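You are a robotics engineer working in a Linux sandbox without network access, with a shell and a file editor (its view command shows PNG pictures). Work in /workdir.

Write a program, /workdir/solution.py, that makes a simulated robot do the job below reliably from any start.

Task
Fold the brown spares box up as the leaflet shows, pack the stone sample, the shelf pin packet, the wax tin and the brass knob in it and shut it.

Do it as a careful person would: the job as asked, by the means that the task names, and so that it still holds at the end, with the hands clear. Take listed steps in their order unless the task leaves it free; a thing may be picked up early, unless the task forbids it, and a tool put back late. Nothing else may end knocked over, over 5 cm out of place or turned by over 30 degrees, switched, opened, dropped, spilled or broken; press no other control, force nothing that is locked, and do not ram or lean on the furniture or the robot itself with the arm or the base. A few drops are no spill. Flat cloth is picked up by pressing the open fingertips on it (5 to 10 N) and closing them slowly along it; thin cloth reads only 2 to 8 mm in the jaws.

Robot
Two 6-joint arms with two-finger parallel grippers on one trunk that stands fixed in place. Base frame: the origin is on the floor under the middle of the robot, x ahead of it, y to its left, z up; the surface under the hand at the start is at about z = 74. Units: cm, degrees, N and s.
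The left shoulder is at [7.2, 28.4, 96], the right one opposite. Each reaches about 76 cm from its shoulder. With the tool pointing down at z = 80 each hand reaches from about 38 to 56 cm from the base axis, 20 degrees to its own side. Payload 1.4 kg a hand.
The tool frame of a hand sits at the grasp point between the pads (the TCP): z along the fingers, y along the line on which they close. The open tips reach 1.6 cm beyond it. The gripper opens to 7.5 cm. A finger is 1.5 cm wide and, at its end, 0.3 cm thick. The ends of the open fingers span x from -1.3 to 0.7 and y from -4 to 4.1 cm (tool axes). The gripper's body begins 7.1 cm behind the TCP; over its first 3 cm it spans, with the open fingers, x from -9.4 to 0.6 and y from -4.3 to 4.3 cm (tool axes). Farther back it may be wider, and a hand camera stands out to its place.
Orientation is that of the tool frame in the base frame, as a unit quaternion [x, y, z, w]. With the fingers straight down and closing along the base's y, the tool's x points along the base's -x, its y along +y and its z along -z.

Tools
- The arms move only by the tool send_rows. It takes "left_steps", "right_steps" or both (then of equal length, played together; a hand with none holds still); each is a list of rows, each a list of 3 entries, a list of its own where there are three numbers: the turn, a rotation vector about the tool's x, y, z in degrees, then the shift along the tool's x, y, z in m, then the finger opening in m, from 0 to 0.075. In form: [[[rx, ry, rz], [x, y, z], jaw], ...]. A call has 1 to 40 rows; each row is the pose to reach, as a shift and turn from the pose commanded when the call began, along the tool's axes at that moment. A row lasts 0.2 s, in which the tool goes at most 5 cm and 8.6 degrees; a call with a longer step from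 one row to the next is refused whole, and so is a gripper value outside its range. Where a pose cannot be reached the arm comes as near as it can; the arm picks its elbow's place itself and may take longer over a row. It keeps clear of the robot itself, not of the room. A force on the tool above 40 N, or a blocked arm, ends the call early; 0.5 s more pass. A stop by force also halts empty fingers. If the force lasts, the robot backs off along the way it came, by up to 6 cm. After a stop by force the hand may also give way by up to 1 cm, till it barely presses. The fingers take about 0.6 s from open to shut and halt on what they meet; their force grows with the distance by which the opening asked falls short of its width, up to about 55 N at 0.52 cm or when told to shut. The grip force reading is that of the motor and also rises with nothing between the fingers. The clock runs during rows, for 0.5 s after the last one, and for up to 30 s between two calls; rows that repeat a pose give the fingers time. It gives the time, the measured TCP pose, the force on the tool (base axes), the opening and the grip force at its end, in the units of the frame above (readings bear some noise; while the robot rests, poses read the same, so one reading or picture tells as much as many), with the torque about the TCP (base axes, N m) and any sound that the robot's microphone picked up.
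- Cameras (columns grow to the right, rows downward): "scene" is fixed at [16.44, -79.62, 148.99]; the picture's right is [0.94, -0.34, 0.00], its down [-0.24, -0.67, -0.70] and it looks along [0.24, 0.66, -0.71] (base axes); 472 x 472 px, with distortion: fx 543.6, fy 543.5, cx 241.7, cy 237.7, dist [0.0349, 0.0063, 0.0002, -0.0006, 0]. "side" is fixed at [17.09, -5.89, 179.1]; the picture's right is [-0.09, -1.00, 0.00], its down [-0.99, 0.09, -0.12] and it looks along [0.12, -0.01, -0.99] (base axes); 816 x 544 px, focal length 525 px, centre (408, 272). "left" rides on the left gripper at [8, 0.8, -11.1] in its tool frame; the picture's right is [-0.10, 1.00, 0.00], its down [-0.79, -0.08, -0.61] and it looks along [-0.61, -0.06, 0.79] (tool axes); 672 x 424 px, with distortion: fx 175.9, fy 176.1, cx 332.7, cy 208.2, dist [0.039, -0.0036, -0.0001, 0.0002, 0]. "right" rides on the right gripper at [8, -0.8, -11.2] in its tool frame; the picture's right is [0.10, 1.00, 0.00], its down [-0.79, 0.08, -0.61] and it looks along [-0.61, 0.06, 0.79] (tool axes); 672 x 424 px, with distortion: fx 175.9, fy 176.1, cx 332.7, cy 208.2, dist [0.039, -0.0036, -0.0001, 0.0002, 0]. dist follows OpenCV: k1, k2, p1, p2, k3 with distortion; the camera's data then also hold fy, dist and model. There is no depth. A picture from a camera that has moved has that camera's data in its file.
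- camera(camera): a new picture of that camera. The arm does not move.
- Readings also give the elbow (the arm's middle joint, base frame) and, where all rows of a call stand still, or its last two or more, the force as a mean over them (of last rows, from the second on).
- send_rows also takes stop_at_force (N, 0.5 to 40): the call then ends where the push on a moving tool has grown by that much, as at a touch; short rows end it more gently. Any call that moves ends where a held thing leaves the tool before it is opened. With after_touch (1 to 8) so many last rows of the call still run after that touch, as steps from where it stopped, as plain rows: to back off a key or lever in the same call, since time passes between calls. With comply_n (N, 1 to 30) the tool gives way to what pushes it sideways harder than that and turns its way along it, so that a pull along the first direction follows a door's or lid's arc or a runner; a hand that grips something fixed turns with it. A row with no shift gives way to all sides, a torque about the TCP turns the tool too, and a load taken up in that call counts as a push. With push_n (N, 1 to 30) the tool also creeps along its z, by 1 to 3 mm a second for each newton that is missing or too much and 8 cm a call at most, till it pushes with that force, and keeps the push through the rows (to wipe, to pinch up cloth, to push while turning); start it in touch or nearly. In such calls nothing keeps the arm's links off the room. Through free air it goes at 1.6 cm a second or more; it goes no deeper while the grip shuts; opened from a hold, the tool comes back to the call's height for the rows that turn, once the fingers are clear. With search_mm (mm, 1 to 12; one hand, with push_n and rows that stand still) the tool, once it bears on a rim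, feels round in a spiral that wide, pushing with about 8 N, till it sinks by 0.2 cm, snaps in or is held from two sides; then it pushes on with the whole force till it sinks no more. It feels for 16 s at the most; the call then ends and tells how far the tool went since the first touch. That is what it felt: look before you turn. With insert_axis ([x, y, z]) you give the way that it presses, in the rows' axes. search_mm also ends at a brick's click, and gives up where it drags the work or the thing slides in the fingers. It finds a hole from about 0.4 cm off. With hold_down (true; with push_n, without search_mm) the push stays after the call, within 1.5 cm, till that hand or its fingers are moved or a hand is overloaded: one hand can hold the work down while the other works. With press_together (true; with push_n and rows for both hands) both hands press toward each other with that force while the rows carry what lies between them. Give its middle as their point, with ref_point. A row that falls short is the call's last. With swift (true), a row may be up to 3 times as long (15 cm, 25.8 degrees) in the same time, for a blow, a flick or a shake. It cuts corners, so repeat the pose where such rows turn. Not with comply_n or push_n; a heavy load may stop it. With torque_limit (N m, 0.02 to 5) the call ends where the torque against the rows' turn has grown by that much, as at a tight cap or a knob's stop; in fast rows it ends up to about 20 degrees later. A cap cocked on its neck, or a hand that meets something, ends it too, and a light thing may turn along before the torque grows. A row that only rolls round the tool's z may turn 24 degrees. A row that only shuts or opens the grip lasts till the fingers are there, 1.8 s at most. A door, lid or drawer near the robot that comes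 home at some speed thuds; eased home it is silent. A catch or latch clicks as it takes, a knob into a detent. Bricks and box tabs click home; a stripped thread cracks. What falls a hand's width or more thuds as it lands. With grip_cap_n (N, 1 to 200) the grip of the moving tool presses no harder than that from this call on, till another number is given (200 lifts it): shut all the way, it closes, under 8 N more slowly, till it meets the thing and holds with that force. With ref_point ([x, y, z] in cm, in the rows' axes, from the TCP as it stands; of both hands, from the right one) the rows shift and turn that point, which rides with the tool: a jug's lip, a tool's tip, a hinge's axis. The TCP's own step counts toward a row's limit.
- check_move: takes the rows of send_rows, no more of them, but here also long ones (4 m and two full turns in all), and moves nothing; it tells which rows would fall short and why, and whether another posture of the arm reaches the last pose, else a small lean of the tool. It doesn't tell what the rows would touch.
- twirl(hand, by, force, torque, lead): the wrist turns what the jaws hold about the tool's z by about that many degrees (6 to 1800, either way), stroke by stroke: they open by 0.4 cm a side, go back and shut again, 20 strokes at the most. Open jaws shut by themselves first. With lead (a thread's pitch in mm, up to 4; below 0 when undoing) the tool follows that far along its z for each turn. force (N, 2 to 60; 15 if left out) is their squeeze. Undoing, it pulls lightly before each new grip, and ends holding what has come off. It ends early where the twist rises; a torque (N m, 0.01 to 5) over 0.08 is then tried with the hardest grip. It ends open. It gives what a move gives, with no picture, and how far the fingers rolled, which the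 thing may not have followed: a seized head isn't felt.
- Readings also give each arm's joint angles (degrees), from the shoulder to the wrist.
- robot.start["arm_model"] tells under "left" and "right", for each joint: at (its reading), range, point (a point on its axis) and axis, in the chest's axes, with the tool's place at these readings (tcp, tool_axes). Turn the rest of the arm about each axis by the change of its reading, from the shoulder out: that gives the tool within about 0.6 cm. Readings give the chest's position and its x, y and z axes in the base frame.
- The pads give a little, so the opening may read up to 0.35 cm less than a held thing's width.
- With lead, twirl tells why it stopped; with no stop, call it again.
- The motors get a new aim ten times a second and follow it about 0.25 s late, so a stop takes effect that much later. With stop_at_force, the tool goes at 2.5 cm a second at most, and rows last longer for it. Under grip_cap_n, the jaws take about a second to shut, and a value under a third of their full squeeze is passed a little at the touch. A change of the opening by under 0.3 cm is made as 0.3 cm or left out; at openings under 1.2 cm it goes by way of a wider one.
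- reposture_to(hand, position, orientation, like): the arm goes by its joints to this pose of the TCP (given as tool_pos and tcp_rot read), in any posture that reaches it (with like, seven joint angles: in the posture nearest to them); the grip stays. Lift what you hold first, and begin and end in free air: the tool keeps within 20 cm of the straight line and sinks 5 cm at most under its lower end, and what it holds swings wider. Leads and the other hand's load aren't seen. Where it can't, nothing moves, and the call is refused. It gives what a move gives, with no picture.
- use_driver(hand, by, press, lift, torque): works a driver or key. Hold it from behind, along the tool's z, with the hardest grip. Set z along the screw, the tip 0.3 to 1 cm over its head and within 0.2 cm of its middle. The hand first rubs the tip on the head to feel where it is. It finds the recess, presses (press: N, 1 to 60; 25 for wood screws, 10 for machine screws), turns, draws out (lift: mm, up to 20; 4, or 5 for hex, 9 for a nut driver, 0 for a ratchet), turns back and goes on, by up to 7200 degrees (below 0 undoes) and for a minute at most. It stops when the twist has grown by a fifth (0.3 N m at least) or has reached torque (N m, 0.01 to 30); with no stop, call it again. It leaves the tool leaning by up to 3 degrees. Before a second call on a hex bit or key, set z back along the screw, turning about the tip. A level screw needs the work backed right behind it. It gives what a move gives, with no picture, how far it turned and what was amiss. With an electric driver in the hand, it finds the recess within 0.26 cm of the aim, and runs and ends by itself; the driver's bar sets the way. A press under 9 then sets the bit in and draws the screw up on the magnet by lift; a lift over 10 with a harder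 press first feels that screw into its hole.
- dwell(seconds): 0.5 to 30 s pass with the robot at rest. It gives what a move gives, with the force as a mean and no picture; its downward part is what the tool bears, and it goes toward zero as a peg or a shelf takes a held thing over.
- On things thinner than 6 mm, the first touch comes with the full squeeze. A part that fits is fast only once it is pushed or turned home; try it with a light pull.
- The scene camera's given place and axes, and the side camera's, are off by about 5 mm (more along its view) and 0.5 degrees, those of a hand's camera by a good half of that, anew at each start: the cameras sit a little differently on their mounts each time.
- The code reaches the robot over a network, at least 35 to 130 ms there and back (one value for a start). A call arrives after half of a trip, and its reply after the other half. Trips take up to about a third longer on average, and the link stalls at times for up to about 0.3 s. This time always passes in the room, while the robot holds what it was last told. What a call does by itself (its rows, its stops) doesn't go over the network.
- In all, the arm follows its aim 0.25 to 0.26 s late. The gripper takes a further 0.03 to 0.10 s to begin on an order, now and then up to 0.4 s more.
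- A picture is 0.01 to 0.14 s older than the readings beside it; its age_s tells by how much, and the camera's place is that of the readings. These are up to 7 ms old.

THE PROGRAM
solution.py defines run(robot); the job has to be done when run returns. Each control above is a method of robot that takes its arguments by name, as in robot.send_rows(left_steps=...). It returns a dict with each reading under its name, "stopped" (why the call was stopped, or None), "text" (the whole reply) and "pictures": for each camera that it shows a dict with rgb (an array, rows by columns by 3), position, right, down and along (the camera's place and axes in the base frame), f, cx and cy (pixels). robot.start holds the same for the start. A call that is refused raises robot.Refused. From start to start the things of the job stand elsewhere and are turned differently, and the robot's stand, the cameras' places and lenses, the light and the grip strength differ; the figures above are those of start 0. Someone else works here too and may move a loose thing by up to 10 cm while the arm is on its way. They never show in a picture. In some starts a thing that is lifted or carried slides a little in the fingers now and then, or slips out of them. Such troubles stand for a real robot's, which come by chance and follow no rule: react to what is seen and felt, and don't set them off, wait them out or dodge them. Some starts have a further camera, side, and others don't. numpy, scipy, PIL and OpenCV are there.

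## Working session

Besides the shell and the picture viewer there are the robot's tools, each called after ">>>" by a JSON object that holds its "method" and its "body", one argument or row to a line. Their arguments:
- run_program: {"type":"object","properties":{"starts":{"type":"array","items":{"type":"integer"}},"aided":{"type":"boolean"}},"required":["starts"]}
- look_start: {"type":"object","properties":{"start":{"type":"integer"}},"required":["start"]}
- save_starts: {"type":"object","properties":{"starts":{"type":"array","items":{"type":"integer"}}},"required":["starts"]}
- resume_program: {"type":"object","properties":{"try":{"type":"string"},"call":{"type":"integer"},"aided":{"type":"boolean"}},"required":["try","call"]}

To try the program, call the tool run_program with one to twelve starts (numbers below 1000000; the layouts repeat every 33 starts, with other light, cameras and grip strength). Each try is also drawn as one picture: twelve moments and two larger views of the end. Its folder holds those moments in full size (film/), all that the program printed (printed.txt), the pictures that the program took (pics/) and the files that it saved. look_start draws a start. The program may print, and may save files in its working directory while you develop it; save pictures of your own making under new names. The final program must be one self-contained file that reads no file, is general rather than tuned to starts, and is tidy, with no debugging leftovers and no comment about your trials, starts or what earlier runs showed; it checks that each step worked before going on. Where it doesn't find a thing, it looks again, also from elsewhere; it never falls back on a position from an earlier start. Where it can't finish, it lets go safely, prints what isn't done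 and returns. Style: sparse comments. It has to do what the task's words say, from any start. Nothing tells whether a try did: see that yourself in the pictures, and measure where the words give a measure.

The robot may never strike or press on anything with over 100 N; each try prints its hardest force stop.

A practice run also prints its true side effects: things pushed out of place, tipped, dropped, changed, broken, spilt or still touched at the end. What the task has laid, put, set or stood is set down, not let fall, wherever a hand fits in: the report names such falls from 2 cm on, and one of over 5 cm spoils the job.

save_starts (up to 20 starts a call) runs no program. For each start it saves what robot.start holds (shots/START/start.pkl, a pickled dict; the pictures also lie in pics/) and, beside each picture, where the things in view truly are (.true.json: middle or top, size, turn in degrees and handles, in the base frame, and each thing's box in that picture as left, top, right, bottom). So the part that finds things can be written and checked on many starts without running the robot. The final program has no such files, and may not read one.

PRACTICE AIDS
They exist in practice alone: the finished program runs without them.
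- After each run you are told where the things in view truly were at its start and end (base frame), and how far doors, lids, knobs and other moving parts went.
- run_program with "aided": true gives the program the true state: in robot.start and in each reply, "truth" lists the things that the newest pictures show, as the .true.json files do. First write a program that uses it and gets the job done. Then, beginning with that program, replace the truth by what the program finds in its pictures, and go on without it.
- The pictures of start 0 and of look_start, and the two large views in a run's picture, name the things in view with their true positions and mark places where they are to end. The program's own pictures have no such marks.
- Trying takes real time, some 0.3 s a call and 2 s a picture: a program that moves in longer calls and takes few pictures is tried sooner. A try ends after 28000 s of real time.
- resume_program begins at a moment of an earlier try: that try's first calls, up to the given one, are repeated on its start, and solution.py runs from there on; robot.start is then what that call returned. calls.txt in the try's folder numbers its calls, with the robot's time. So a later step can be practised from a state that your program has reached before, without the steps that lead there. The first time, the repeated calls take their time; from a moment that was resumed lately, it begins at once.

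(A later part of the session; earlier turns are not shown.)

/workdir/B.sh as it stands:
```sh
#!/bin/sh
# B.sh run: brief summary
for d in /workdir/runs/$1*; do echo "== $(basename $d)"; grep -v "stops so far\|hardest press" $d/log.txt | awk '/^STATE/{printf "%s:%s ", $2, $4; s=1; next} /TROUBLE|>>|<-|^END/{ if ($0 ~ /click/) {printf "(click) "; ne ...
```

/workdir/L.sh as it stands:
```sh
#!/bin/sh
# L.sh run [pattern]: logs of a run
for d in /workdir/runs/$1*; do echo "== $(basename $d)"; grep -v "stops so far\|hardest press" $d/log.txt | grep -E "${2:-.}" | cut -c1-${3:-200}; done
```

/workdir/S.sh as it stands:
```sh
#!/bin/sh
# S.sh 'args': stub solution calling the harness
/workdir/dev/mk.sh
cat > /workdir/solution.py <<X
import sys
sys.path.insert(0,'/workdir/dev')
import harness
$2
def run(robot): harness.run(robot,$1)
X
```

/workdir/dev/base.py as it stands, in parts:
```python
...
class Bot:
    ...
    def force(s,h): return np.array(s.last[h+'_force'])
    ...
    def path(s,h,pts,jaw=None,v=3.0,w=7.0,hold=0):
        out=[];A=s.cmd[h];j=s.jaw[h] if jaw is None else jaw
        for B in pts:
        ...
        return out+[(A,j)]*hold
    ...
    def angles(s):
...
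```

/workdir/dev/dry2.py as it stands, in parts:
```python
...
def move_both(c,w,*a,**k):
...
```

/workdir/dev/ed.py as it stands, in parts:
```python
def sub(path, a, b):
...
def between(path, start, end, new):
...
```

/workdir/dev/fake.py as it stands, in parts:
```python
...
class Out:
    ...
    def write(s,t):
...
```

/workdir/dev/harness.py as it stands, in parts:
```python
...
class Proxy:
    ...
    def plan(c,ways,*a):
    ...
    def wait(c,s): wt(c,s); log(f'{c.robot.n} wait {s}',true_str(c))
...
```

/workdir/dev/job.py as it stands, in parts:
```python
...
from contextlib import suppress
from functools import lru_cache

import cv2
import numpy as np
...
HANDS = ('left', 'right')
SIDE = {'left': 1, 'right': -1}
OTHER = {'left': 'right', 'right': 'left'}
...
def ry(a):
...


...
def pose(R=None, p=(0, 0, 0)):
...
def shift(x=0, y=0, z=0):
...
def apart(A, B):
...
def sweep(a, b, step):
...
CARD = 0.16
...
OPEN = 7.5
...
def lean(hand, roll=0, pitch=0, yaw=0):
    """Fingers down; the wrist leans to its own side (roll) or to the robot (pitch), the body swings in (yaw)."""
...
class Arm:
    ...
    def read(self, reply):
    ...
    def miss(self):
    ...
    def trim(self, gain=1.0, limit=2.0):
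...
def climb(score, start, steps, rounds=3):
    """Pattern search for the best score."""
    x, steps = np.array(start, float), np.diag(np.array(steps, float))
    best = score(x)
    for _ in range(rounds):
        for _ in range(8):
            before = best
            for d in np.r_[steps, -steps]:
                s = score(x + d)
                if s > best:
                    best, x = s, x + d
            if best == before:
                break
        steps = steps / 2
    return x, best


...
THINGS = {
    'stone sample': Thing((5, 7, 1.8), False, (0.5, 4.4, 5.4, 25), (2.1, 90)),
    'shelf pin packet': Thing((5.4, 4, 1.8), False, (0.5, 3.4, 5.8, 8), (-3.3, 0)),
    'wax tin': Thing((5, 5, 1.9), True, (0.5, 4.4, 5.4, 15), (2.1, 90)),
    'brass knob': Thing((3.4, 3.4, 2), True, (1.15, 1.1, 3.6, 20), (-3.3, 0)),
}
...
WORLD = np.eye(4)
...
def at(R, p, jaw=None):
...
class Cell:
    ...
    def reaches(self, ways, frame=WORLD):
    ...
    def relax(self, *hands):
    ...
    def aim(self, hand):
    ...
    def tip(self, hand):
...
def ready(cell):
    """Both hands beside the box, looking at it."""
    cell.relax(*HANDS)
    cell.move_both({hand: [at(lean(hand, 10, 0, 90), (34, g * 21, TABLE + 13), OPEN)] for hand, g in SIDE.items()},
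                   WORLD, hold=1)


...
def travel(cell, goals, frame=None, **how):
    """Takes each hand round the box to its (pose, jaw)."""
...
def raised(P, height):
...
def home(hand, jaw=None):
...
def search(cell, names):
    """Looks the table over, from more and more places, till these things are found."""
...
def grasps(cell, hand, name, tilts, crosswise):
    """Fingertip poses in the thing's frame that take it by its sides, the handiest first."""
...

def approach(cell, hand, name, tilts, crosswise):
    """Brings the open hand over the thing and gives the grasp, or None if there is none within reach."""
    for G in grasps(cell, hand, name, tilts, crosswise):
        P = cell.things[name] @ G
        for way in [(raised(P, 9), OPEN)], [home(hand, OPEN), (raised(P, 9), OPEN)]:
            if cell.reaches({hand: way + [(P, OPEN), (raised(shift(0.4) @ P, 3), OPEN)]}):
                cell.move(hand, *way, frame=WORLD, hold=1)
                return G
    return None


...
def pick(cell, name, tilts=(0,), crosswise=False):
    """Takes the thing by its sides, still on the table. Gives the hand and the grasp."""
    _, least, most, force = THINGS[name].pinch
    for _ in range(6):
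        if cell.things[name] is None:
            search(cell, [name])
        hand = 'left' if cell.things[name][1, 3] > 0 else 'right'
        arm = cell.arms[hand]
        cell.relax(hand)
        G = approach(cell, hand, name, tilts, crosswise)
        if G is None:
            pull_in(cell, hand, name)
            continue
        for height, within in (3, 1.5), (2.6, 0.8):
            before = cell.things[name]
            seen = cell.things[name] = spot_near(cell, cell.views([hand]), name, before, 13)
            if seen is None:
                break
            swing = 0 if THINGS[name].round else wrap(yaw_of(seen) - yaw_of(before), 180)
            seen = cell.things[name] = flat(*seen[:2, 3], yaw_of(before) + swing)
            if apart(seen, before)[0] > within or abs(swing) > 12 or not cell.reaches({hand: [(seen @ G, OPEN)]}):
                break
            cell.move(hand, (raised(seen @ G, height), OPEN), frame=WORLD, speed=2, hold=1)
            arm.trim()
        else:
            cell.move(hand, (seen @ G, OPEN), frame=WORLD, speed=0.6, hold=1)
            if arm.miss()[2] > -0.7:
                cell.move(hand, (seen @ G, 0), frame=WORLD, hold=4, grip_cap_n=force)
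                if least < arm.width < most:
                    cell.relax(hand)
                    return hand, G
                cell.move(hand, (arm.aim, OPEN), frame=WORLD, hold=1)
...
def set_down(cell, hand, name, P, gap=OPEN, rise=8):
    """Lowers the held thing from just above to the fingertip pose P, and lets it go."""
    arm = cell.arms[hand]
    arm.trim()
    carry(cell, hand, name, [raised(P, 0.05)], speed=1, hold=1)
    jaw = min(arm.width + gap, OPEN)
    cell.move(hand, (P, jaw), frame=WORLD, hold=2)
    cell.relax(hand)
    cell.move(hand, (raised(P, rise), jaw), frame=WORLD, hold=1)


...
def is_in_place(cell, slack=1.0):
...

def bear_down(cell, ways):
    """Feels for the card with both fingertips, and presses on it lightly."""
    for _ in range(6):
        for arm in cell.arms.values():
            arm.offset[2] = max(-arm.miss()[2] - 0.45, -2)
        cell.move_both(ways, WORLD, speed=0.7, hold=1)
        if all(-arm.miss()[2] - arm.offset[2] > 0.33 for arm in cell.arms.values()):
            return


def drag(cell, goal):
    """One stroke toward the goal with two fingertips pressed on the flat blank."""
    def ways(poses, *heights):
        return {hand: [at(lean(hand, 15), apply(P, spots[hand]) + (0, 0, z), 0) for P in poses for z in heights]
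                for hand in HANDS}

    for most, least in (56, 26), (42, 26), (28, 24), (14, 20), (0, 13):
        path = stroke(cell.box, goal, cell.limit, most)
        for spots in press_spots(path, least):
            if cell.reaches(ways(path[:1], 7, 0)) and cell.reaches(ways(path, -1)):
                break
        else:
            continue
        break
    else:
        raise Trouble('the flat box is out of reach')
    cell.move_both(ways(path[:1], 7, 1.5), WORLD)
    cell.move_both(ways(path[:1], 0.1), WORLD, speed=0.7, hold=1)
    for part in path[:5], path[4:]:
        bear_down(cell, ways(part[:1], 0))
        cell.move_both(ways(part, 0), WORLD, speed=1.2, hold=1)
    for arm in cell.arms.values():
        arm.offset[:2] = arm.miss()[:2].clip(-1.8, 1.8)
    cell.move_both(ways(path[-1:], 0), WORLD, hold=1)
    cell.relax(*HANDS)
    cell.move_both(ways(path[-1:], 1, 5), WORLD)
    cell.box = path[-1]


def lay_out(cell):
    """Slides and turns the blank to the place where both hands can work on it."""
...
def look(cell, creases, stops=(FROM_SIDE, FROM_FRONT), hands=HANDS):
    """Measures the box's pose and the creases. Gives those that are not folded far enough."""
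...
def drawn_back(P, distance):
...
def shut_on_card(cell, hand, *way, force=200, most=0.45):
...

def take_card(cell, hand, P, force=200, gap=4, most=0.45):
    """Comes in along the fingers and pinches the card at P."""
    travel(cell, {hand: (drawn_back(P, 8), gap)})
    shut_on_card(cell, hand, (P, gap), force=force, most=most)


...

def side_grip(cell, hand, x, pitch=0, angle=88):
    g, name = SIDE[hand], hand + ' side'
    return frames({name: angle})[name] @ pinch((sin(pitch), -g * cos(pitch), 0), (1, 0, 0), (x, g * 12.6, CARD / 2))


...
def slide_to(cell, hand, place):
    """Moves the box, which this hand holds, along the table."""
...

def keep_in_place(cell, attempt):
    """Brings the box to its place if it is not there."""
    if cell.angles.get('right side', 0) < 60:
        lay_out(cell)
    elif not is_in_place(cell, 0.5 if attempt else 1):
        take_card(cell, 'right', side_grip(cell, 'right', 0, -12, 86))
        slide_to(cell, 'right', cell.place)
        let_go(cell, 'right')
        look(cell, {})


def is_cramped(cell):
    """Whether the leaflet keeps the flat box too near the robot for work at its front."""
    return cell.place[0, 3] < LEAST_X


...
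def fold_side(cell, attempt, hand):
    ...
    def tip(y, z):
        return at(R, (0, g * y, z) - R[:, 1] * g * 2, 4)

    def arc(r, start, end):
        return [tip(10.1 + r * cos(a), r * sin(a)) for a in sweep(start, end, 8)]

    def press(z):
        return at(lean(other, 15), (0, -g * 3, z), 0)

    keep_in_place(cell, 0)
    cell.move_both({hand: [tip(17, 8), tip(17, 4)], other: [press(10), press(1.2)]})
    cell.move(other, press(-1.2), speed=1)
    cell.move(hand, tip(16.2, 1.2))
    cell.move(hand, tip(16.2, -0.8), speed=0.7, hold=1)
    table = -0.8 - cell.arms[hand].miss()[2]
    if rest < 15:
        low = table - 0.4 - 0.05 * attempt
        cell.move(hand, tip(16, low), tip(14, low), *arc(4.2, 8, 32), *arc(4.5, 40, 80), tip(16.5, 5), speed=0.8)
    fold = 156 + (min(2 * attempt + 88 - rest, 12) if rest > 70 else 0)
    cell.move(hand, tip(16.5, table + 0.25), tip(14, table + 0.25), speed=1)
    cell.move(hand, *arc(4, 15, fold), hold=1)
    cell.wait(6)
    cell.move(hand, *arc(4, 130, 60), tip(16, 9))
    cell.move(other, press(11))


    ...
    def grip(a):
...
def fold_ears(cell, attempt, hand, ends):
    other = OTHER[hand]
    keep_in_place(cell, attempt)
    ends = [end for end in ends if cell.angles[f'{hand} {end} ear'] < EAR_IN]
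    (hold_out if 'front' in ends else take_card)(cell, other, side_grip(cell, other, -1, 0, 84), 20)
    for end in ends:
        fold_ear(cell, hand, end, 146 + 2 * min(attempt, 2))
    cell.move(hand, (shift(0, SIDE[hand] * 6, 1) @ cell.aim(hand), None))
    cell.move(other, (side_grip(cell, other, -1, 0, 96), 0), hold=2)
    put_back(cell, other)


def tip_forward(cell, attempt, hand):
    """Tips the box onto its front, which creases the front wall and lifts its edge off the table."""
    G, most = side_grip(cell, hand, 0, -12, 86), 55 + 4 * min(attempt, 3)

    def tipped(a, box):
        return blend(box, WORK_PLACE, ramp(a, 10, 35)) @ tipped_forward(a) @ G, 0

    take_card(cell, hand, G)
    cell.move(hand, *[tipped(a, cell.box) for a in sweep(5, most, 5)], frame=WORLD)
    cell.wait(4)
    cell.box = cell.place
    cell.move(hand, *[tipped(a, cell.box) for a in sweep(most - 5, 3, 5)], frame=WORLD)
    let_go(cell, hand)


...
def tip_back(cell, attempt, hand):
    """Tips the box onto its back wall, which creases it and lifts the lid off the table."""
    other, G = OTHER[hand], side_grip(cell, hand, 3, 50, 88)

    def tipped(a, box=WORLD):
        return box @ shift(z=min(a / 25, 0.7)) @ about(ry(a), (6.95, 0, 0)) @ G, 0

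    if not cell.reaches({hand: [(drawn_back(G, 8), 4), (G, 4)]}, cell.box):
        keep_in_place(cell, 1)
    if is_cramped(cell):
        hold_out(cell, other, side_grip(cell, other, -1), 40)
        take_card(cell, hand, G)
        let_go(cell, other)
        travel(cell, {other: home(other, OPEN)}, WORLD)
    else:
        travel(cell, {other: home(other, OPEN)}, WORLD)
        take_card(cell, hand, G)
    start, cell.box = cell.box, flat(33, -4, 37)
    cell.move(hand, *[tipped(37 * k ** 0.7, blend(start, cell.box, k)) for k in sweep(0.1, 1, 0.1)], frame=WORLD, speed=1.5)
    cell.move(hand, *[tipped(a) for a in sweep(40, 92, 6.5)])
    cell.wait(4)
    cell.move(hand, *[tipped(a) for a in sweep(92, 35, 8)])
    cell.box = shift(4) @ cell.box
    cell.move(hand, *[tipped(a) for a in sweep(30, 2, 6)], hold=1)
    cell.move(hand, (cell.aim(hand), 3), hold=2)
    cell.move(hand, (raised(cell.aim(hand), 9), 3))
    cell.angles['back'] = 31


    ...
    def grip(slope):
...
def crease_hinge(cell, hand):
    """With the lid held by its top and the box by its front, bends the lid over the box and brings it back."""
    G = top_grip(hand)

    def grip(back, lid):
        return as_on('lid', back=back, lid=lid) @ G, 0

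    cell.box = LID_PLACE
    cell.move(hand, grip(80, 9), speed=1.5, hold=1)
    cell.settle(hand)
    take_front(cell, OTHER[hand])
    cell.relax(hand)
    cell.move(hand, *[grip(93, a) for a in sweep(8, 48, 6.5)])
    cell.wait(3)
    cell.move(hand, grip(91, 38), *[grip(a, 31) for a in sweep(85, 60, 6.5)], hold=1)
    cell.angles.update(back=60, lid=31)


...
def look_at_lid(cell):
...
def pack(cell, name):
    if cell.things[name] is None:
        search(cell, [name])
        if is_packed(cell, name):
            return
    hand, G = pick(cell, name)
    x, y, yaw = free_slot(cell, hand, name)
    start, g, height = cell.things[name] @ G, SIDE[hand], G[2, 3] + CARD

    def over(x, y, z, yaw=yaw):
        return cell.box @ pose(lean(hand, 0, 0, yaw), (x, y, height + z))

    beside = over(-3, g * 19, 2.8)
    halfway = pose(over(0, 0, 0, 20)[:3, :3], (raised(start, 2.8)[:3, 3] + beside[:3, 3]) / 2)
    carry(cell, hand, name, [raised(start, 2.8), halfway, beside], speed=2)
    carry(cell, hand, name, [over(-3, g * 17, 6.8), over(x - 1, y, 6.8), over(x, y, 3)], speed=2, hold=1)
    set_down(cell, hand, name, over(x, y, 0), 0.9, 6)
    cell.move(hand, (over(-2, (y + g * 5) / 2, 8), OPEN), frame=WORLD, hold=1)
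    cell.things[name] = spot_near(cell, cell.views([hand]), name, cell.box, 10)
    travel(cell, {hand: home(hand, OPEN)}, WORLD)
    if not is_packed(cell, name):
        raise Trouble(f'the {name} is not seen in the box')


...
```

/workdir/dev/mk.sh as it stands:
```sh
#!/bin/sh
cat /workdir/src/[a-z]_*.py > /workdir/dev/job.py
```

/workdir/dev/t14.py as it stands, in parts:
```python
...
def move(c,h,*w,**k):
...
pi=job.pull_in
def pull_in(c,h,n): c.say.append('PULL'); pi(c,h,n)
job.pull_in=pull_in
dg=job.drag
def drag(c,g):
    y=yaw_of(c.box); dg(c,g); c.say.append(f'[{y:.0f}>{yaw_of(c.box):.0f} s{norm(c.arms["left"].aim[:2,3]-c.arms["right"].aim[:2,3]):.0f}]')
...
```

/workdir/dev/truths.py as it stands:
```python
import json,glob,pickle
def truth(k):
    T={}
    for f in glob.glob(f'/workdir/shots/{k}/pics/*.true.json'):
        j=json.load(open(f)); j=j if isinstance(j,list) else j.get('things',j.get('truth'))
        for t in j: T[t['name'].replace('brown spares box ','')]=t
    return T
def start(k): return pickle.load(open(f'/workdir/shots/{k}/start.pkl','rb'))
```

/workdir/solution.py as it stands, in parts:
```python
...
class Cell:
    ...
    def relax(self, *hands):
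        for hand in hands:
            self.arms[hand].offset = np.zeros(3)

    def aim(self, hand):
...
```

```bash
cd /workdir/dev; cat ed.py; python3 - <<'E'
from ed import *
# things
sub('c_vision',"(0.5, 4.4, 5.4, 25), (2.1, 90))","(0.5, 4.4, 5.4, 25), (2.4, 90))")
sub('c_vision',"(0.5, 3.4, 5.8, 8), (-3.3, 0))","(0.5, 3.4, 5.8, 8), (-2.9, 0))")
sub('c_vision',"(0.5, 4.4, 5.4, 15), (2.1, 90))","(0.5, 4.4, 5.4, 15), (2.4, 90))")
sub('c_vision',"(1.15, 1.1, 3.6, 20), (-3.3, 0))","(1.15, 1.1, 3.6, 20), (-2.9, 0))")
between('e_things','def approach(','def pull_in(','''def go_home(cell, hand):
    if apart(cell.arms[hand].aim, home(hand)[0])[0] > 2:
        travel(cell, {hand: home(hand, OPEN)}, WORLD)


def approach(cell, hand, name, tilts, crosswise):
    """Brings the open hand over the thing and gives the grasp, or None if there is none within reach."""
    arm = cell.arms[hand]
    for least_elbow, G in product((45, 25), grasps(cell, hand, name, tilts, crosswise)):
        P = cell.things[name] @ G
        for way in [(raised(P, 9), OPEN)], [home(hand, OPEN), (raised(P, 9), OPEN)]:
            if (cell.reaches({hand: way + [(P, OPEN), (raised(shift(0.4) @ P, 3), OPEN)]})
                    and cell.plan({hand: way}, 4, 10, OPEN)[-1][hand][1][2] > least_elbow):
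                cell.move(hand, *way, frame=WORLD, hold=5)
                return G
    return None


''')
sub('a_geometry','from functools import lru_cache\n','from functools import lru_cache\nfrom itertools import product\n')
sub('e_things','''    for _ in range(6):
        if cell.things[name] is None:''','''    for _ in range(8):
        if cell.things[name] is None:''')
sub('e_things','''        cell.relax(hand)
        G = approach(''','''        cell.relax(hand)
        go_home(cell, OTHER[hand])
        G = approach(''')
sub('e_things',"frame=WORLD, speed=2, hold=1)\n            arm.trim()","frame=WORLD, speed=2, hold=3)\n            arm.trim()")
sub('e_things',"cell.move(hand, (raised(P, rise), jaw), frame=WORLD, hold=1)","cell.move(hand, (raised(P, rise), jaw), frame=WORLD, hold=1, grip_cap_n=200)")
# blank
between('f_blank','def bear_down(','def drag(','''def bear_down(cell, ways, force):
    """Feels for the card with the fingertips, and presses on it with about this force."""
    arms = [cell.arms[hand] for hand in ways]
    for _ in range(8):
        short = [force - arm.force[2] if arm.miss()[2] + arm.offset[2] < -0.08 else force for arm in arms]
        if max(map(abs, short)) < 0.35 * force:
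            return
        for arm, missing in zip(arms, short):
            arm.offset[2] = max(arm.offset[2] - missing / 45, -2)
        cell.move_both(ways, WORLD, hold=1)


''')
sub('f_blank','''    cell.move_both(ways(path[:1], 7, 1.5), WORLD)
    cell.move_both(ways(path[:1], 0.1), WORLD, speed=0.7, hold=1)
    for part in path[:5], path[4:]:
        bear_down(cell, ways(part[:1], 0))
        cell.move_both(ways(part, 0), WORLD, speed=1.2, hold=1)
    for arm in cell.arms.values():
        arm.offset[:2] = arm.miss()[:2].clip(-1.8, 1.8)
    cell.move_both(ways(path[-1:], 0), WORLD, hold=1)
''','''    cell.move_both(ways(path[:1], 7, 1.5), WORLD, hold=2, grip_cap_n=200)
    cell.move_both(ways(path[:1], 0), WORLD, speed=0.7, hold=1)
    for part in path[:4], path[3:7], path[6:]:
        bear_down(cell, ways(part[:1], 0), 11)
        cell.move_both(ways(part, 0), WORLD, speed=1.2, hold=1)
    for arm in cell.arms.values():
        arm.offset[:2] = arm.miss()[:2].clip(-1.8, 1.8)
    with suppress(Unreachable):
        cell.move_both(ways(path[-1:], 0), WORLD, hold=1)
''')
# walls
between('g_walls','def take_card(','def side_grip(','''def outside(cell, hand, P, distance):
    """A pose within reach that is drawn back from P in the plane of the card."""
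    poses = [drawn_back(P @ pose(ry(a)), d) for d in (distance, distance - 2) for a in (0, -12, 12)]
    return next((Q for Q in poses if cell.reaches({hand: [(Q, None)]}, cell.box)), poses[0])


def take_card(cell, hand, P, force=200, gap=4, most=0.45):
    """Comes in along the fingers and pinches the card at P."""
    travel(cell, {hand: (outside(cell, hand, P, 8), gap)})
    shut_on_card(cell, hand, (P, gap), force=force, most=most)


def let_go(cell, hand, gap=3, distance=8):
    P = cell.aim(hand)
    cell.move(hand, (P, gap), hold=1)
    cell.relax(hand)
    cell.move(hand, (outside(cell, hand, P, distance), gap), grip_cap_n=200)


''')
between('g_walls','def keep_in_place(','def is_cramped(','''def keep_in_place(cell, slack):
    """Brings the box to its place if it is not there."""
    if cell.angles.get('right side', 0) < 60:
        lay_out(cell)
    elif not is_in_place(cell, slack):
        take_card(cell, 'right', side_grip(cell, 'right', 0, 0, 86))
        slide_to(cell, 'right', cell.place)
        let_go(cell, 'right')
        look(cell, {})


''')
sub('g_walls','''    def press(z):
        return at(lean(other, 15), (0, -g * 3, z), 0)

    keep_in_place(cell, 0)
    cell.move_both({hand: [tip(17, 8), tip(17, 4)], other: [press(10), press(1.2)]})
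    cell.move(other, press(-1.2), speed=1)
''','''    def press(z):
        return at(lean(other, 15), (0, -g * 3, z), 0)

    keep_in_place(cell, 2)
    cell.move_both({hand: [tip(17, 8), tip(17, 4)], other: [press(10), press(1.2)]}, hold=1, grip_cap_n=200)
    cell.move(other, press(-0.3), speed=0.7, hold=1)
    bear_down(cell, {other: [(cell.arms[other].aim, 0)]}, 18)
''')
sub('g_walls','''        low = table - 0.4 - 0.05 * attempt
        cell.move(hand, tip(16, low), tip(14, low), *arc(4.2, 8, 32), *arc(4.5, 40, 80), tip(16.5, 5), speed=0.8)
''','''        low, r = table - 0.35 - 0.05 * attempt, 4.15 - 0.1 * attempt
        cell.move(hand, tip(16, low), tip(10.1 + r, low), *arc(r + 0.15, 8, 32), *arc(4.5, 40, 80), tip(16.5, 5),
                  speed=0.8)
''')
sub('g_walls','''    cell.move(other, press(11))''','''    cell.relax(other)
    cell.move(other, press(11))''')
sub('g_walls','''    other = OTHER[hand]
    keep_in_place(cell, attempt)''','''    other = OTHER[hand]
    keep_in_place(cell, 0.5 if attempt else 1)''')
sub('g_walls','''    keep_in_place(cell, attempt)
    front, top''','''    keep_in_place(cell, 0.5 if attempt else 1)
    front, top''')
sub('g_walls','''    keep_in_place(cell, 0)
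    hold_down''','''    keep_in_place(cell, 1)
    hold_down''')
sub('h_lid','keep_in_place(cell, 1)','keep_in_place(cell, 0.5)')
sub('h_lid','''    cell.move(hand, *[grip(93, a) for a in sweep(8, 48, 6.5)])
    cell.wait(3)
    cell.move(hand, grip(91, 38), *[grip(a, 31) for a in sweep(85, 60, 6.5)], hold=1)
''','''    cell.move(hand, *[grip(90 - a, a) for a in sweep(10, 50, 6.5)])
    cell.wait(3)
    cell.move(hand, grip(50, 40), grip(60, 31), hold=1)
''')
sub('h_lid','bends the lid over the box and brings it back','bends its hinge and brings it back')
sub('h_lid','''    if cell.things[name] is None:
        search(cell, [name])
        if is_packed''','''    if cell.things[name] is None:
        look_at_lid(cell)
        search(cell, [name])
        if is_packed''')
sub('h_lid','''    start, g, height = cell.things[name] @ G, SIDE[hand], G[2, 3] + CARD
''','''    start, g, height = cell.things[name] @ G, SIDE[hand], G[2, 3] + CARD
    cell.things[name] = None
''')
sub('h_lid','''    travel(cell, {hand: home(hand, OPEN)}, WORLD)
    if not is_packed''','''    go_home(cell, hand)
    if not is_packed''')
sub('h_lid','''        let_go(cell, other)
        travel(cell, {other: home(other, OPEN)}, WORLD)
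    else:
        travel(cell, {other: home(other, OPEN)}, WORLD)
''','''        let_go(cell, other)
        go_home(cell, other)
    else:
        go_home(cell, other)
''')
E
./mk.sh; cat dry2.py; cat t14.py | head -30
```

```text
def sub(path, a, b):
    path='/workdir/src/'+path; s=open(path).read(); assert s.count(a)==1,(path,a,s.count(a)); open(path,'w').write(s.replace(a,b))
def between(path, start, end, new):
    path='/workdir/src/'+path; s=open(path).read(); i=s.index(start); j=s.index(end,i) if end else len(s); open(path,'w').write(s[:i]+new+s[j:])
# dry run of the fold steps: python3 dry2.py first last cx [cy yaw]
from fake import *
AFTER={'sideR':{'right side':87,'right front ear':-10,'right back ear':-10},'sideL':{'left side':87,'left front ear':-10,'left back ear':-10},
 'room':{'left back ear':84,'right back ear':84},'earsL':{'left front ear':85,'left back ear':84},'earsR':{'right front ear':85,'right back ear':84},'tip':{'front':24},'crease':{'top':85,'inner':4},
 'roll':{'front':90,'top':92,'inner':87,'left front ear':90,'right front ear':90,'left side':90,'right side':90},'back':{'back':30,'lid':5},
 'up':{'back':80,'lid':9},'wingL':{'left wing':90},'wingR':{'right wing':90},'flap':{'back':int(os.environ.get('BK',32)),'lid':int(os.environ.get('LD',24)),'flap':65},'shut':{'back':88,'lid':94,'flap':87}}
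cur={}
def locate(c,v,s,*g):
    [c.angles.setdefault(k,0) for k in s]
    if s.get('lid')==(30,80): return {n:np.array([10.,10]) for n in NAMES}
    c.clicks=2*(cur.get('front')==90); c.angles.update({k:v for k,v in cur.items() if k in s or 'ear' not in k or 'front' in s or 'left side' not in c.angles}); return {n:np.array([10.,10]) for n in NAMES}
job.locate=locate
mb=job.Cell.move_both
def move_both(c,w,*a,**k):
    mb(c,w,*a,**k)
    for h in w:
        if c.arms[h].width<.1: c.arms[h].width=getattr(c,'held',0) or .15
job.Cell.move_both=move_both
fs=job.free_slot
def free_slot(c,*a):
    c.last=fs(c,*a); print('slot',a,np.round(c.last,1)); return c.last
job.free_slot=free_slot
def go(first,last,cx,cy=0,yaw=0,verbose=False):
    c=dry_cell(flat(cx,cy,yaw)); c.things={n:flat(*p) for n,p in zip(THINGS,((30,27,40),(44,-31,-20),(50,30,0),(33,-40,0)))}; job.spot_near=lambda c,v,n,w,r:c.things[n] if r!=10 else c.box@pose(rz(-c.last[2]),(*c.last[:2],0)); c.limit=cx+29.85; c.place=flat(float(os.environ.get('PX',cx)),0,0); c.limit=c.place[0,3]+29.85; job.ready(c); names=LABELS
    for s in [(n,t.action,*t.arguments) for n,t in zip(names,job.STEPS)][:names.index(last)+1]:
        if names.index(s[0])<names.index(first): c.angles.update(AFTER.get(s[0],{}) if s[0]!='room' else {}); continue
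        c.held=THINGS[s[2]].pinch[1]+.3 if s[1] is job.pack else 0; cur.clear(); cur.update(AFTER.get(s[0],{})); t=c.robot.t
        try: s[1](c,*s[2:]); print(s[0],round(c.robot.t-t),*sorted(set(warnings())))
        except Trouble as e:
            print(s[0],'!!',e,[f'{f.name}:{f.lineno}' for f in traceback.extract_tb(e.__traceback__) if f.filename.endswith('job.py') and f.name not in('move','move_both','plan','solve')]); warnings(); c.angles.update(cur)
            c2=dry_cell(c.box,c.angles); c2.limit=c.limit; c2.place=c.place; c2.things=c.things; c=c2; job.ready(c)
    return c
if __name__=='__main__': go(sys.argv[1],sys.argv[2],*map(float,sys.argv[3:]))
from fake import *
from truths import truth
job.locate=lambda c,*a:None
FOOT=[63.5,75,70,70,70,75,70,75,70,70,70,80,75,75,70,75,75,80,70,70,75,75,75,75,65,70,75,80,75,75,70,75,75]
job.spot_near=lambda c,v,n,where,w: shift(-5)@where if w==12 else where
mv=job.Cell.move
def move(c,h,*w,**k):
    mv(c,h,*w,**k)
    if c.arms[h].width<.1 and getattr(c,'held',0): c.arms[h].width=c.held
job.Cell.move=move
pk=job.pick
def pick(c,n,*a):
    c.held=THINGS[n].pinch[2]-.4
    h,G=pk(c,n,*a); c.say.append(f"{n.split()[-1]}(t{np.degrees(np.arccos(-G[2,2])):.0f})"); return h,G
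job.pick=pick
pi=job.pull_in
def pull_in(c,h,n): c.say.append('PULL'); pi(c,h,n)
job.pull_in=pull_in
dg=job.drag
def drag(c,g):
    y=yaw_of(c.box); dg(c,g); c.say.append(f'[{y:.0f}>{yaw_of(c.box):.0f} s{norm(c.arms["left"].aim[:2,3]-c.arms["right"].aim[:2,3]):.0f}]')
job.drag=drag
for k in map(int,sys.argv[1:] or range(33)):
    T=truth(k); c=dry_cell(true_box(T)); c.limit=FOOT[k]-1.2; c.place=flat(min(39.2,c.limit-29.85),0,0); c.say=[]; c.held=None; job.ready(c)
    c.table=job.TABLE_GRID[...,0]>FOOT[k]-52; c.things={n:flat(*T[n]['centre'][:2],T[n]['yaw']+90) for n in THINGS}
    try: job.clear_table(c); t=c.robot.t; job.lay_out(c); job.close_look(c); print(k,round(t),round(c.robot.t),*c.say,*warnings())
    except Trouble as e: print(k,*c.say,'!!',e,traceback.extract_tb(e.__traceback__)[-5].lineno if isinstance(e,Unreachable) else ''); warnings()Traceback (most recent call last):
  File "<stdin>", line 3, in <module>
  File "/workdir/dev/ed.py", line 2, in sub
    path='/workdir/src/'+path; s=open(path).read(); assert s.count(a)==1,(path,a,s.count(a)); open(path,'w').write(s.replace(a,b))
                                 ~~~~^^^^^^
FileNotFoundError: [Errno 2] No such file or directory: '/workdir/src/c_vision'
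```

```bash
d=$(ls -td /tmp/bash_jobs.*/* | sed -n 2p); ls $d; ls -t /tmp/bash_jobs.*/ | head -3
```

```text
B.sh
L.sh
S.sh
dev
last.sh
pics
runs
shots
show_true.py
solution.py
src
start0
v
2366b5472ba8
```

```bash
cd /workdir/dev; cat > ed.py <<'E'
def _p(path): return '/workdir/src/'+path+('' if path.endswith('.py') else '.py')
def sub(path, a, b):
    path=_p(path); s=open(path).read()
    if s.count(a)!=1: print('!! NOT DONE',path,s.count(a),repr(a[:70])); return
    open(path,'w').write(s.replace(a,b))
def between(path, start, end, new):
    path=_p(path); s=open(path).read()
    if start not in s or end and end not in s[s.index(start):]: print('!! NOT DONE',path,start); return
    i=s.index(start); j=s.index(end,i) if end else len(s); open(path,'w').write(s[:i]+new+s[j:])
E
python3 - <<'E'
from ed import *
sub('c_vision',"25), (2.1, 90))","25), (2.4, 90))")
sub('c_vision',"8), (-3.3, 0))","8), (-2.9, 0))")
sub('c_vision',"15), (2.1, 90))","15), (2.4, 90))")
sub('c_vision',"20), (-3.3, 0))","20), (-2.9, 0))")
between('e_things','def approach(','def pull_in(','''def go_home(cell, hand):
    if apart(cell.arms[hand].aim, home(hand)[0])[0] > 2:
        travel(cell, {hand: home(hand, OPEN)}, WORLD)


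def approach(cell, hand, name, tilts, crosswise):
    """Brings the open hand over the thing and gives the grasp, or None if there is none within reach."""
    for least_elbow, G in product((45, 25), grasps(cell, hand, name, tilts, crosswise)):
        P = cell.things[name] @ G
        for way in [(raised(P, 9), OPEN)], [home(hand, OPEN), (raised(P, 9), OPEN)]:
            if (cell.reaches({hand: way + [(P, OPEN), (raised(shift(0.4) @ P, 3), OPEN)]})
                    and cell.plan({hand: way}, 4, 10, OPEN)[-1][hand][1][2] > least_elbow):
                cell.move(hand, *way, frame=WORLD, hold=5)
                return G
    return None


''')
sub('a_geometry','from functools import lru_cache\n','from functools import lru_cache\nfrom itertools import product\n')
sub('e_things','for _ in range(6):','for _ in range(8):')
sub('e_things','        G = approach(','        go_home(cell, OTHER[hand])\n        G = approach(')
sub('e_things',"speed=2, hold=1)\n            arm.trim()","speed=2, hold=3)\n            arm.trim()")
sub('e_things',"(raised(P, rise), jaw), frame=WORLD, hold=1)","(raised(P, rise), jaw), frame=WORLD, hold=1, grip_cap_n=200)")
between('f_blank','def bear_down(','def drag(','''def bear_down(cell, ways, force):
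    """Feels for the card with the fingertips, and presses on it with about this force."""
    arms = [cell.arms[hand] for hand in ways]
    for _ in range(8):
        short = [force - arm.force[2] if arm.miss()[2] + arm.offset[2] < -0.08 else force for arm in arms]
        if max(map(abs, short)) < 0.35 * force:
            return
        for arm, missing in zip(arms, short):
            arm.offset[2] = max(arm.offset[2] - missing / 45, -2)
        cell.move_both(ways, WORLD, hold=1)


''')
between('f_blank','    cell.move_both(ways(path[:1], 7, 1.5), WORLD)','    cell.relax(*HANDS)','''    cell.move_both(ways(path[:1], 7, 1.5), WORLD, hold=2, grip_cap_n=200)
    cell.move_both(ways(path[:1], 0), WORLD, speed=0.7, hold=1)
    for part in path[:4], path[3:7], path[6:]:
        bear_down(cell, ways(part[:1], 0), 11)
        cell.move_both(ways(part, 0), WORLD, speed=1.2, hold=1)
    for arm in cell.arms.values():
        arm.offset[:2] = arm.miss()[:2].clip(-1.8, 1.8)
    with suppress(Unreachable):
        cell.move_both(ways(path[-1:], 0), WORLD, hold=1)
''')
between('g_walls','def take_card(','def side_grip(','''def outside(cell, hand, P, distance):
    """A pose within reach that is drawn back from P in the plane of the card."""
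    poses = [drawn_back(P @ pose(ry(a)), d) for d in (distance, distance - 2) for a in (0, -12, 12)]
    return next((Q for Q in poses if cell.reaches({hand: [(Q, None)]}, cell.box)), poses[0])


def take_card(cell, hand, P, force=200, gap=4, most=0.45):
    """Comes in along the fingers and pinches the card at P."""
    travel(cell, {hand: (outside(cell, hand, P, 8), gap)})
    shut_on_card(cell, hand, (P, gap), force=force, most=most)


def let_go(cell, hand, gap=3, distance=8):
    P = cell.aim(hand)
    cell.move(hand, (P, gap), hold=1)
    cell.relax(hand)
    cell.move(hand, (outside(cell, hand, P, distance), gap), grip_cap_n=200)


''')
sub('g_walls','def keep_in_place(cell, attempt):','def keep_in_place(cell, slack):')
sub('g_walls',"""cell, 0.5 if attempt else 1):
        take_card(cell, 'right', side_grip(cell, 'right', 0, -12, 86))""","""cell, slack):
        take_card(cell, 'right', side_grip(cell, 'right', 0, 0, 86))""")
between('g_walls','''    keep_in_place(cell, 0)
    cell.move_both({hand: [tip''','    cell.move(hand, tip(16.2, 1.2))','''    keep_in_place(cell, 2)
    cell.move_both({hand: [tip(17, 8), tip(17, 4)], other: [press(10), press(1.2)]}, hold=1, grip_cap_n=200)
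    cell.move(other, press(-0.3), speed=0.7, hold=1)
    bear_down(cell, {other: [(cell.arms[other].aim, 0)]}, 18)
''')
between('g_walls','        low = table - 0.4','    fold = 156','''        low, r = table - 0.35 - 0.05 * attempt, 4.15 - 0.1 * attempt
        cell.move(hand, tip(16, low), tip(10.1 + r, low), *arc(r + 0.15, 8, 32), *arc(4.5, 40, 80), tip(16.5, 5),
                  speed=0.8)
''')
sub('g_walls','    cell.move(other, press(11))','    cell.relax(other)\n    cell.move(other, press(11))')
sub('g_walls','other = OTHER[hand]\n    keep_in_place(cell, attempt)','other = OTHER[hand]\n    keep_in_place(cell, 0.5 if attempt else 1)')
sub('g_walls','keep_in_place(cell, attempt)\n    front, top','keep_in_place(cell, 0.5 if attempt else 1)\n    front, top')
sub('g_walls','keep_in_place(cell, 0)\n    hold_down','keep_in_place(cell, 1)\n    hold_down')
sub('h_lid','keep_in_place(cell, 1)','keep_in_place(cell, 0.5)')
between('h_lid','    cell.move(hand, *[grip(93, a)','    cell.angles.update(back=60','''    cell.move(hand, *[grip(90 - a, a) for a in sweep(10, 50, 6.5)])
    cell.wait(3)
    cell.move(hand, grip(50, 40), grip(60, 31), hold=1)
''')
sub('h_lid','bends the lid over the box and brings it back','bends its hinge and brings it back')
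sub('h_lid','        search(cell, [name])\n','        look_at_lid(cell)\n        search(cell, [name])\n')
sub('h_lid','G[2, 3] + CARD\n','G[2, 3] + CARD\n    cell.things[name] = None\n')
sub('h_lid','    travel(cell, {hand: home(hand, OPEN)}, WORLD)\n    if not is_packed','    go_home(cell, hand)\n    if not is_packed')
between('h_lid','        travel(cell, {other: home(other, OPEN)}, WORLD)\n    else','        take_card(cell, hand, G)\n    start','        go_home(cell, other)\n    else:\n        go_home(cell, other)\n')
E
./mk.sh; (python3 t14.py 2>&1 | grep -v "^[0-9]* [0-9]* [0-9]* " | cut -c1-200) ; python3 dry2.py sideR shut 39.2 2>&1 | grep -v slot | tr '\n' ';' | cut -c1-900
```

```text
sideR 47 STEP fold_side:1437 [5.28 0.53] TABLE fold_side:1429 -1.4;sideL 46 STEP fold_side:1437 [5.28 0.53] TABLE fold_side:1429 -1.4;room 0;earsL 58;earsR 58;tip 24;crease 41 NEAR crease_top:1520 2.4 NEAR crease_top:1522 2.1;roll 70 NEAR roll_inner:1535 2.2;back 33;up 16;wingL 27;wingR 27;flap 34;stone 30;pin 24;wax 27;brass 25;shut 51;
```

```bash
cd /workdir/dev; python3 - <<'E'
from ed import *
sub('d_cell','''        for hand in hands:
            self.arms[hand].offset = np.zeros(3)
''','''        for arm in map(self.arms.get, hands):
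            arm.aim, arm.offset = shift(*arm.offset) @ arm.aim, np.zeros(3)
''')
E
./mk.sh; python3 dry2.py sideR sideL 39.2; PX=33 python3 dry2.py sideR shut 33 2>&1 | grep -E "!!|STEP" | cut -c1-200; cd ..; ./S.sh ""; sed -i 's/robot,)/robot)/' solution.py; cat solution.py
```

```text
sideR 47 TABLE fold_side:1429 -1.4
sideL 46 TABLE fold_side:1429 -1.4
import sys
sys.path.insert(0,'/workdir/dev')
import harness

def run(robot): harness.run(robot)
```

```bash
cd /workdir; nproc; ./S.sh "resume=(59,'wingR')"; cat solution.py | tail -1
```

```text
2
def run(robot): harness.run(robot,resume=(59,'wingR'))
```

>>> {"method": "resume_program", "body": {
  "try": "059_start19",
  "call": 309,
  "aided": true
}}

```text
start 19: the program ran to its end; ended at 830 s after 121 calls; force stops 0; side effects: none; picture: runs/060_start19/film.png
truly, at the start (base frame, cm): brown spares box middle [37.6, -1.3, 74.1], turned -105.0 degrees; stone sample middle [29.5, 30.1, 74.9], turned -86.0 degrees; brown spares box inside top [37.7, -1.4, 74.2], turned -105.0 degrees; shelf pin packet middle [42.8, 22.3, 74.9], turned -89.0 degrees; wax tin middle [43.4, -35.6, 74.9], turned -105.0 degrees; brass knob middle [28.2, -22.6, 75.0], turned -46.0 degrees; brown spares box right side middle [34.2, -13.6, 74.1], turned to 0.0 degrees (shut 90.0, open 0.0); brown spares box right back ear middle [43.4, -16.1, 74.1], turned to 0.0 degrees (shut 90.0, open 0.0); brown spares box right front ear middle [24.9, -11.0, 74.1], turned to -0.0 degrees (shut 90.0, open 0.0); brown spares box left front ear middle [31.7, 13.5, 74.1], turned to -0.0 degrees (shut 90.0, open 0.0); brown spares box left side middle [41.0, 10.9, 74.1], turned to 0.0 degrees (shut 90.0, open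 0.0); brown spares box right lid wing middle [52.9, -17.7, 74.1], turned to 0.0 degrees (shut 90.0, open 0.0); brown spares box back wall middle [46.8, -3.9, 74.1], turned to -0.0 degrees (shut 90.0, open 0.0); brown spares box wall top middle [25.6, 2.0, 74.1], turned to -0.0 degrees (shut 90.0, open 0.0); brown spares box front wall middle [28.4, 1.2, 74.1], turned to -0.0 degrees (shut 90.0, open 0.0); brown spares box inner wall middle [22.9, 2.7, 74.1], turned to -0.0 degrees (shut 90.0, open 0.0)
truly, at the end (base frame, cm): brown spares box middle [39.4, -0.1, 74.1], turned -91.0 degrees; stone sample middle [41.8, 5.2, 75.1], turned 180.0 degrees; brown spares box inside top [39.5, -0.1, 74.2], turned -91.0 degrees; shelf pin packet middle [36.4, 5.2, 75.1], turned -92.0 degrees; wax tin middle [41.6, -5.1, 75.1], turned 1.0 degrees; brass knob middle [36.4, -5.5, 75.2], turned -75.0 degrees; brown spares box left lid wing middle [39.6, 9.5, 77.0], turned to 95.5 degrees (shut 90.0, open 0.0); brown spares box left side middle [39.5, 10.0, 76.7], turned to 89.4 degrees (shut 90.0, open 0.0); brown spares box right lid wing middle [39.4, -9.7, 77.0], turned to 95.1 degrees (shut 90.0, open 0.0); brown spares box right side middle [39.3, -10.2, 76.7], turned to 89.4 degrees (shut 90.0, open 0.0); brown spares box left front ear middle [32.7, 7.2, 76.7], turned to 89.6 degrees (shut 90.0, open 0.0); brown spares box right front ear middle [32.6, -7.2, 76.7], turned to 89.6 degrees (shut 90.0, open 0.0); brown spares box wall top middle [32.6, 0.0, 79.3], turned to 91.5 degrees (shut 90.0, open 0.0); brown spares box lid middle [39.8, -0.1, 79.0], turned to 92.8 degrees (shut 90.0, open 0.0); brown spares box left back ear middle [46.2, 7.2, 76.7], turned to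 89.6 degrees (shut 90.0, open 0.0); brown spares box right back ear middle [46.1, -7.5, 76.7], turned to 89.6 degrees (shut 90.0, open 0.0)
truly, parts that move: brown spares box right side turns from 90 (shut) to 0 (open) degrees: 0 at the start, 0 to 149.8 on the way, 89.4 at the end; brown spares box right back ear turns from 90 (shut) to 0 (open) degrees: 0 at the start, -27.7 to 145.9 on the way, 89.6 at the end; brown spares box right front ear turns from 90 (shut) to 0 (open) degrees: -0 at the start, -27.7 to 145.7 on the way, 89.6 at the end; brown spares box left front ear turns from 90 (shut) to 0 (open) degrees: -0 at the start, -37.1 to 145.5 on the way, 89.6 at the end; brown spares box left side turns from 90 (shut) to 0 (open) degrees: 0 at the start, -0.1 to 152.1 on the way, 89.4 at the end; brown spares box right lid wing turns from 90 (shut) to 0 (open) degrees: 0 at the start, 0 to 163.5 on the way, 95.1 at the end; brown spares box back wall turns from 90 (shut) to 0 (open) degrees: -0 at the start, -2.1 to 90.5 on the way, 89.9 at the end; brown spares box wall top turns from 90 (shut) to 0 (open) degrees: -0 at the start, -0 to 137.5 on the way, 91.5 at the end
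```

```bash
cd /workdir; ./B.sh 060; ./L.sh 060 "crease_hinge|fold_flap|STATE (flap|shut)|push_lid|SEEN (look_at|fold_till)" 170
```

```text
== 060_start19
flap:331 stone:347 pin:362 wax:377 brass:392 shut:430 
END t 829 real 360 calls 430
== 060_start19
310 crease_hinge:1748 L 8.0,5.7,15.5 e-0.0,0.2,-0.0 w0.12 F[-5  1  0] | 38.5,0.0,0 t1 RS:89 RBE:89 RFE:90 LFE:90 LS:89 RW:95 back:78 top:89 front:90 inner:90 LBE:89 lid:9
311 crease_hinge:1749 L 7.8,5.4,15.6 e-0.2,-0.1,0.1 w0.12 F[-4  1  0] | 38.5,0.0,0 t2 
314 crease_hinge:1752 L 11.0,5.5,14.0 e0.1,-0.0,0.2 w0.12 F[-5  1  2] | 39.3,-0.1,0 lid:41
316 crease_hinge:1754 L 9.7,5.4,14.8 e0.3,-0.1,-0.1 w0.12 F[ 5 -1  2] | 39.3,0.0,0 lid:27
317 fold_flap:1765 L 9.5,3.1,18.8 e0.3,-0.4,-0.1 w0.12 F[1 0 1] | 39.3,0.0,0 lid:30
318 fold_flap:1766 L 18.0,3.2,13.9 e-0.0,-0.3,0.3 w0.12 F[-2  0  2] | 39.2,0.0,0 RBE:85 lid:36 flap:112
320 fold_flap:1768 L 15.7,3.0,17.0 e0.6,-0.5,0.6 w0.12 F[0 0 0] | 39.4,-0.1,-1 t1 lid:24 flap:70
321 fold_flap:1769 L 15.2,3.2,16.5 e0.1,-0.3,0.1 w2.52 F[ 0 -1 -1] | 39.4,-0.1,0 lid:22 flap:67
322 fold_flap:1769 L 11.3,5.5,20.3 e0.2,-0.2,0.1 w2.52 F[ 3 -1  0] | 39.4,-0.1,-1 top:91 flap:64
323 fold_flap:1770 R -6.0,-5.5,3.3 e0.6,0.5,0.5 w3.00 F[-3 -1  1] | 39.4,-0.1,-1 inner:88
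324 fold_flap:1770 R -6.1,-10.0,9.8 e0.6,0.5,0.5 w3.00 F[-1  0 -1] | 39.4,-0.1,-1 LBE:86
331 SEEN look_at_lid:1777 39.0,-0.4,-0.7 err -0.4,-0.3,0.3 sup 515/589 back:36[78](28/35) lid:22[20](29/31) flap:63[64](47/51) LW:97[96](42/42) RW:96[95](50/53)
STATE flap call 331 t 652 | 39.4,-0.1,-1 RS:89 RBE:86 RFE:90 LFE:90 LS:89 RW:95 back:78 top:91 front:90 inner:88 LBE:86 lid:20 LW:96 flap:64
399 SEEN look_at_lid:1777 39.0,-0.4,-0.8 err -0.4,-0.3,0.2 sup 511/590 back:37[38](26/35) lid:22[20](29/31) flap:63[64](48/52) LW:98[96](38/38) RW:96[95](48/52)
402 push_lid:1865 L 0.7,4.3,9.7 e0.2,-0.2,-0.1 w0.00 F[ 5 -1 -1] | 39.4,-0.1,-1 back:90 LBE:90 lid:58
406 push_lid:1865 L 0.9,4.3,9.6 e0.2,-0.2,0.0 w0.00 F[-3  1  0] | 39.4,-0.1,-1 
416 push_lid:1865 L -1.1,4.8,6.4 e-0.6,0.3,-0.2 w0.00 F[1 1 4] | 39.4,-0.1,-1 lid:85 flap:94
417 push_lid:1865 L -1.4,4.4,5.3 e-0.7,-0.1,0.1 w0.00 F[-1  0  6] | 39.4,-0.1,-1 lid:93 flap:88
430 SEEN fold_till:1580 39.0,-0.4,-0.6 err -0.4,-0.3,0.4 sup 337/406 back:90[90](0/0) lid:90[93](96/109) flap:77[87](31/34)
STATE shut call 430 t 829 | 39.4,-0.1,-1 RS:89 RBE:90 RFE:90 LFE:90 LS:89 RW:95 back:90 top:92 front:90 inner:88 LBE:90 lid:93 LW:96 flap:87
```

```bash
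cd /workdir; ./S.sh ""; sed -i 's/robot,)/robot)/' solution.py
```

```text
(no output)
```

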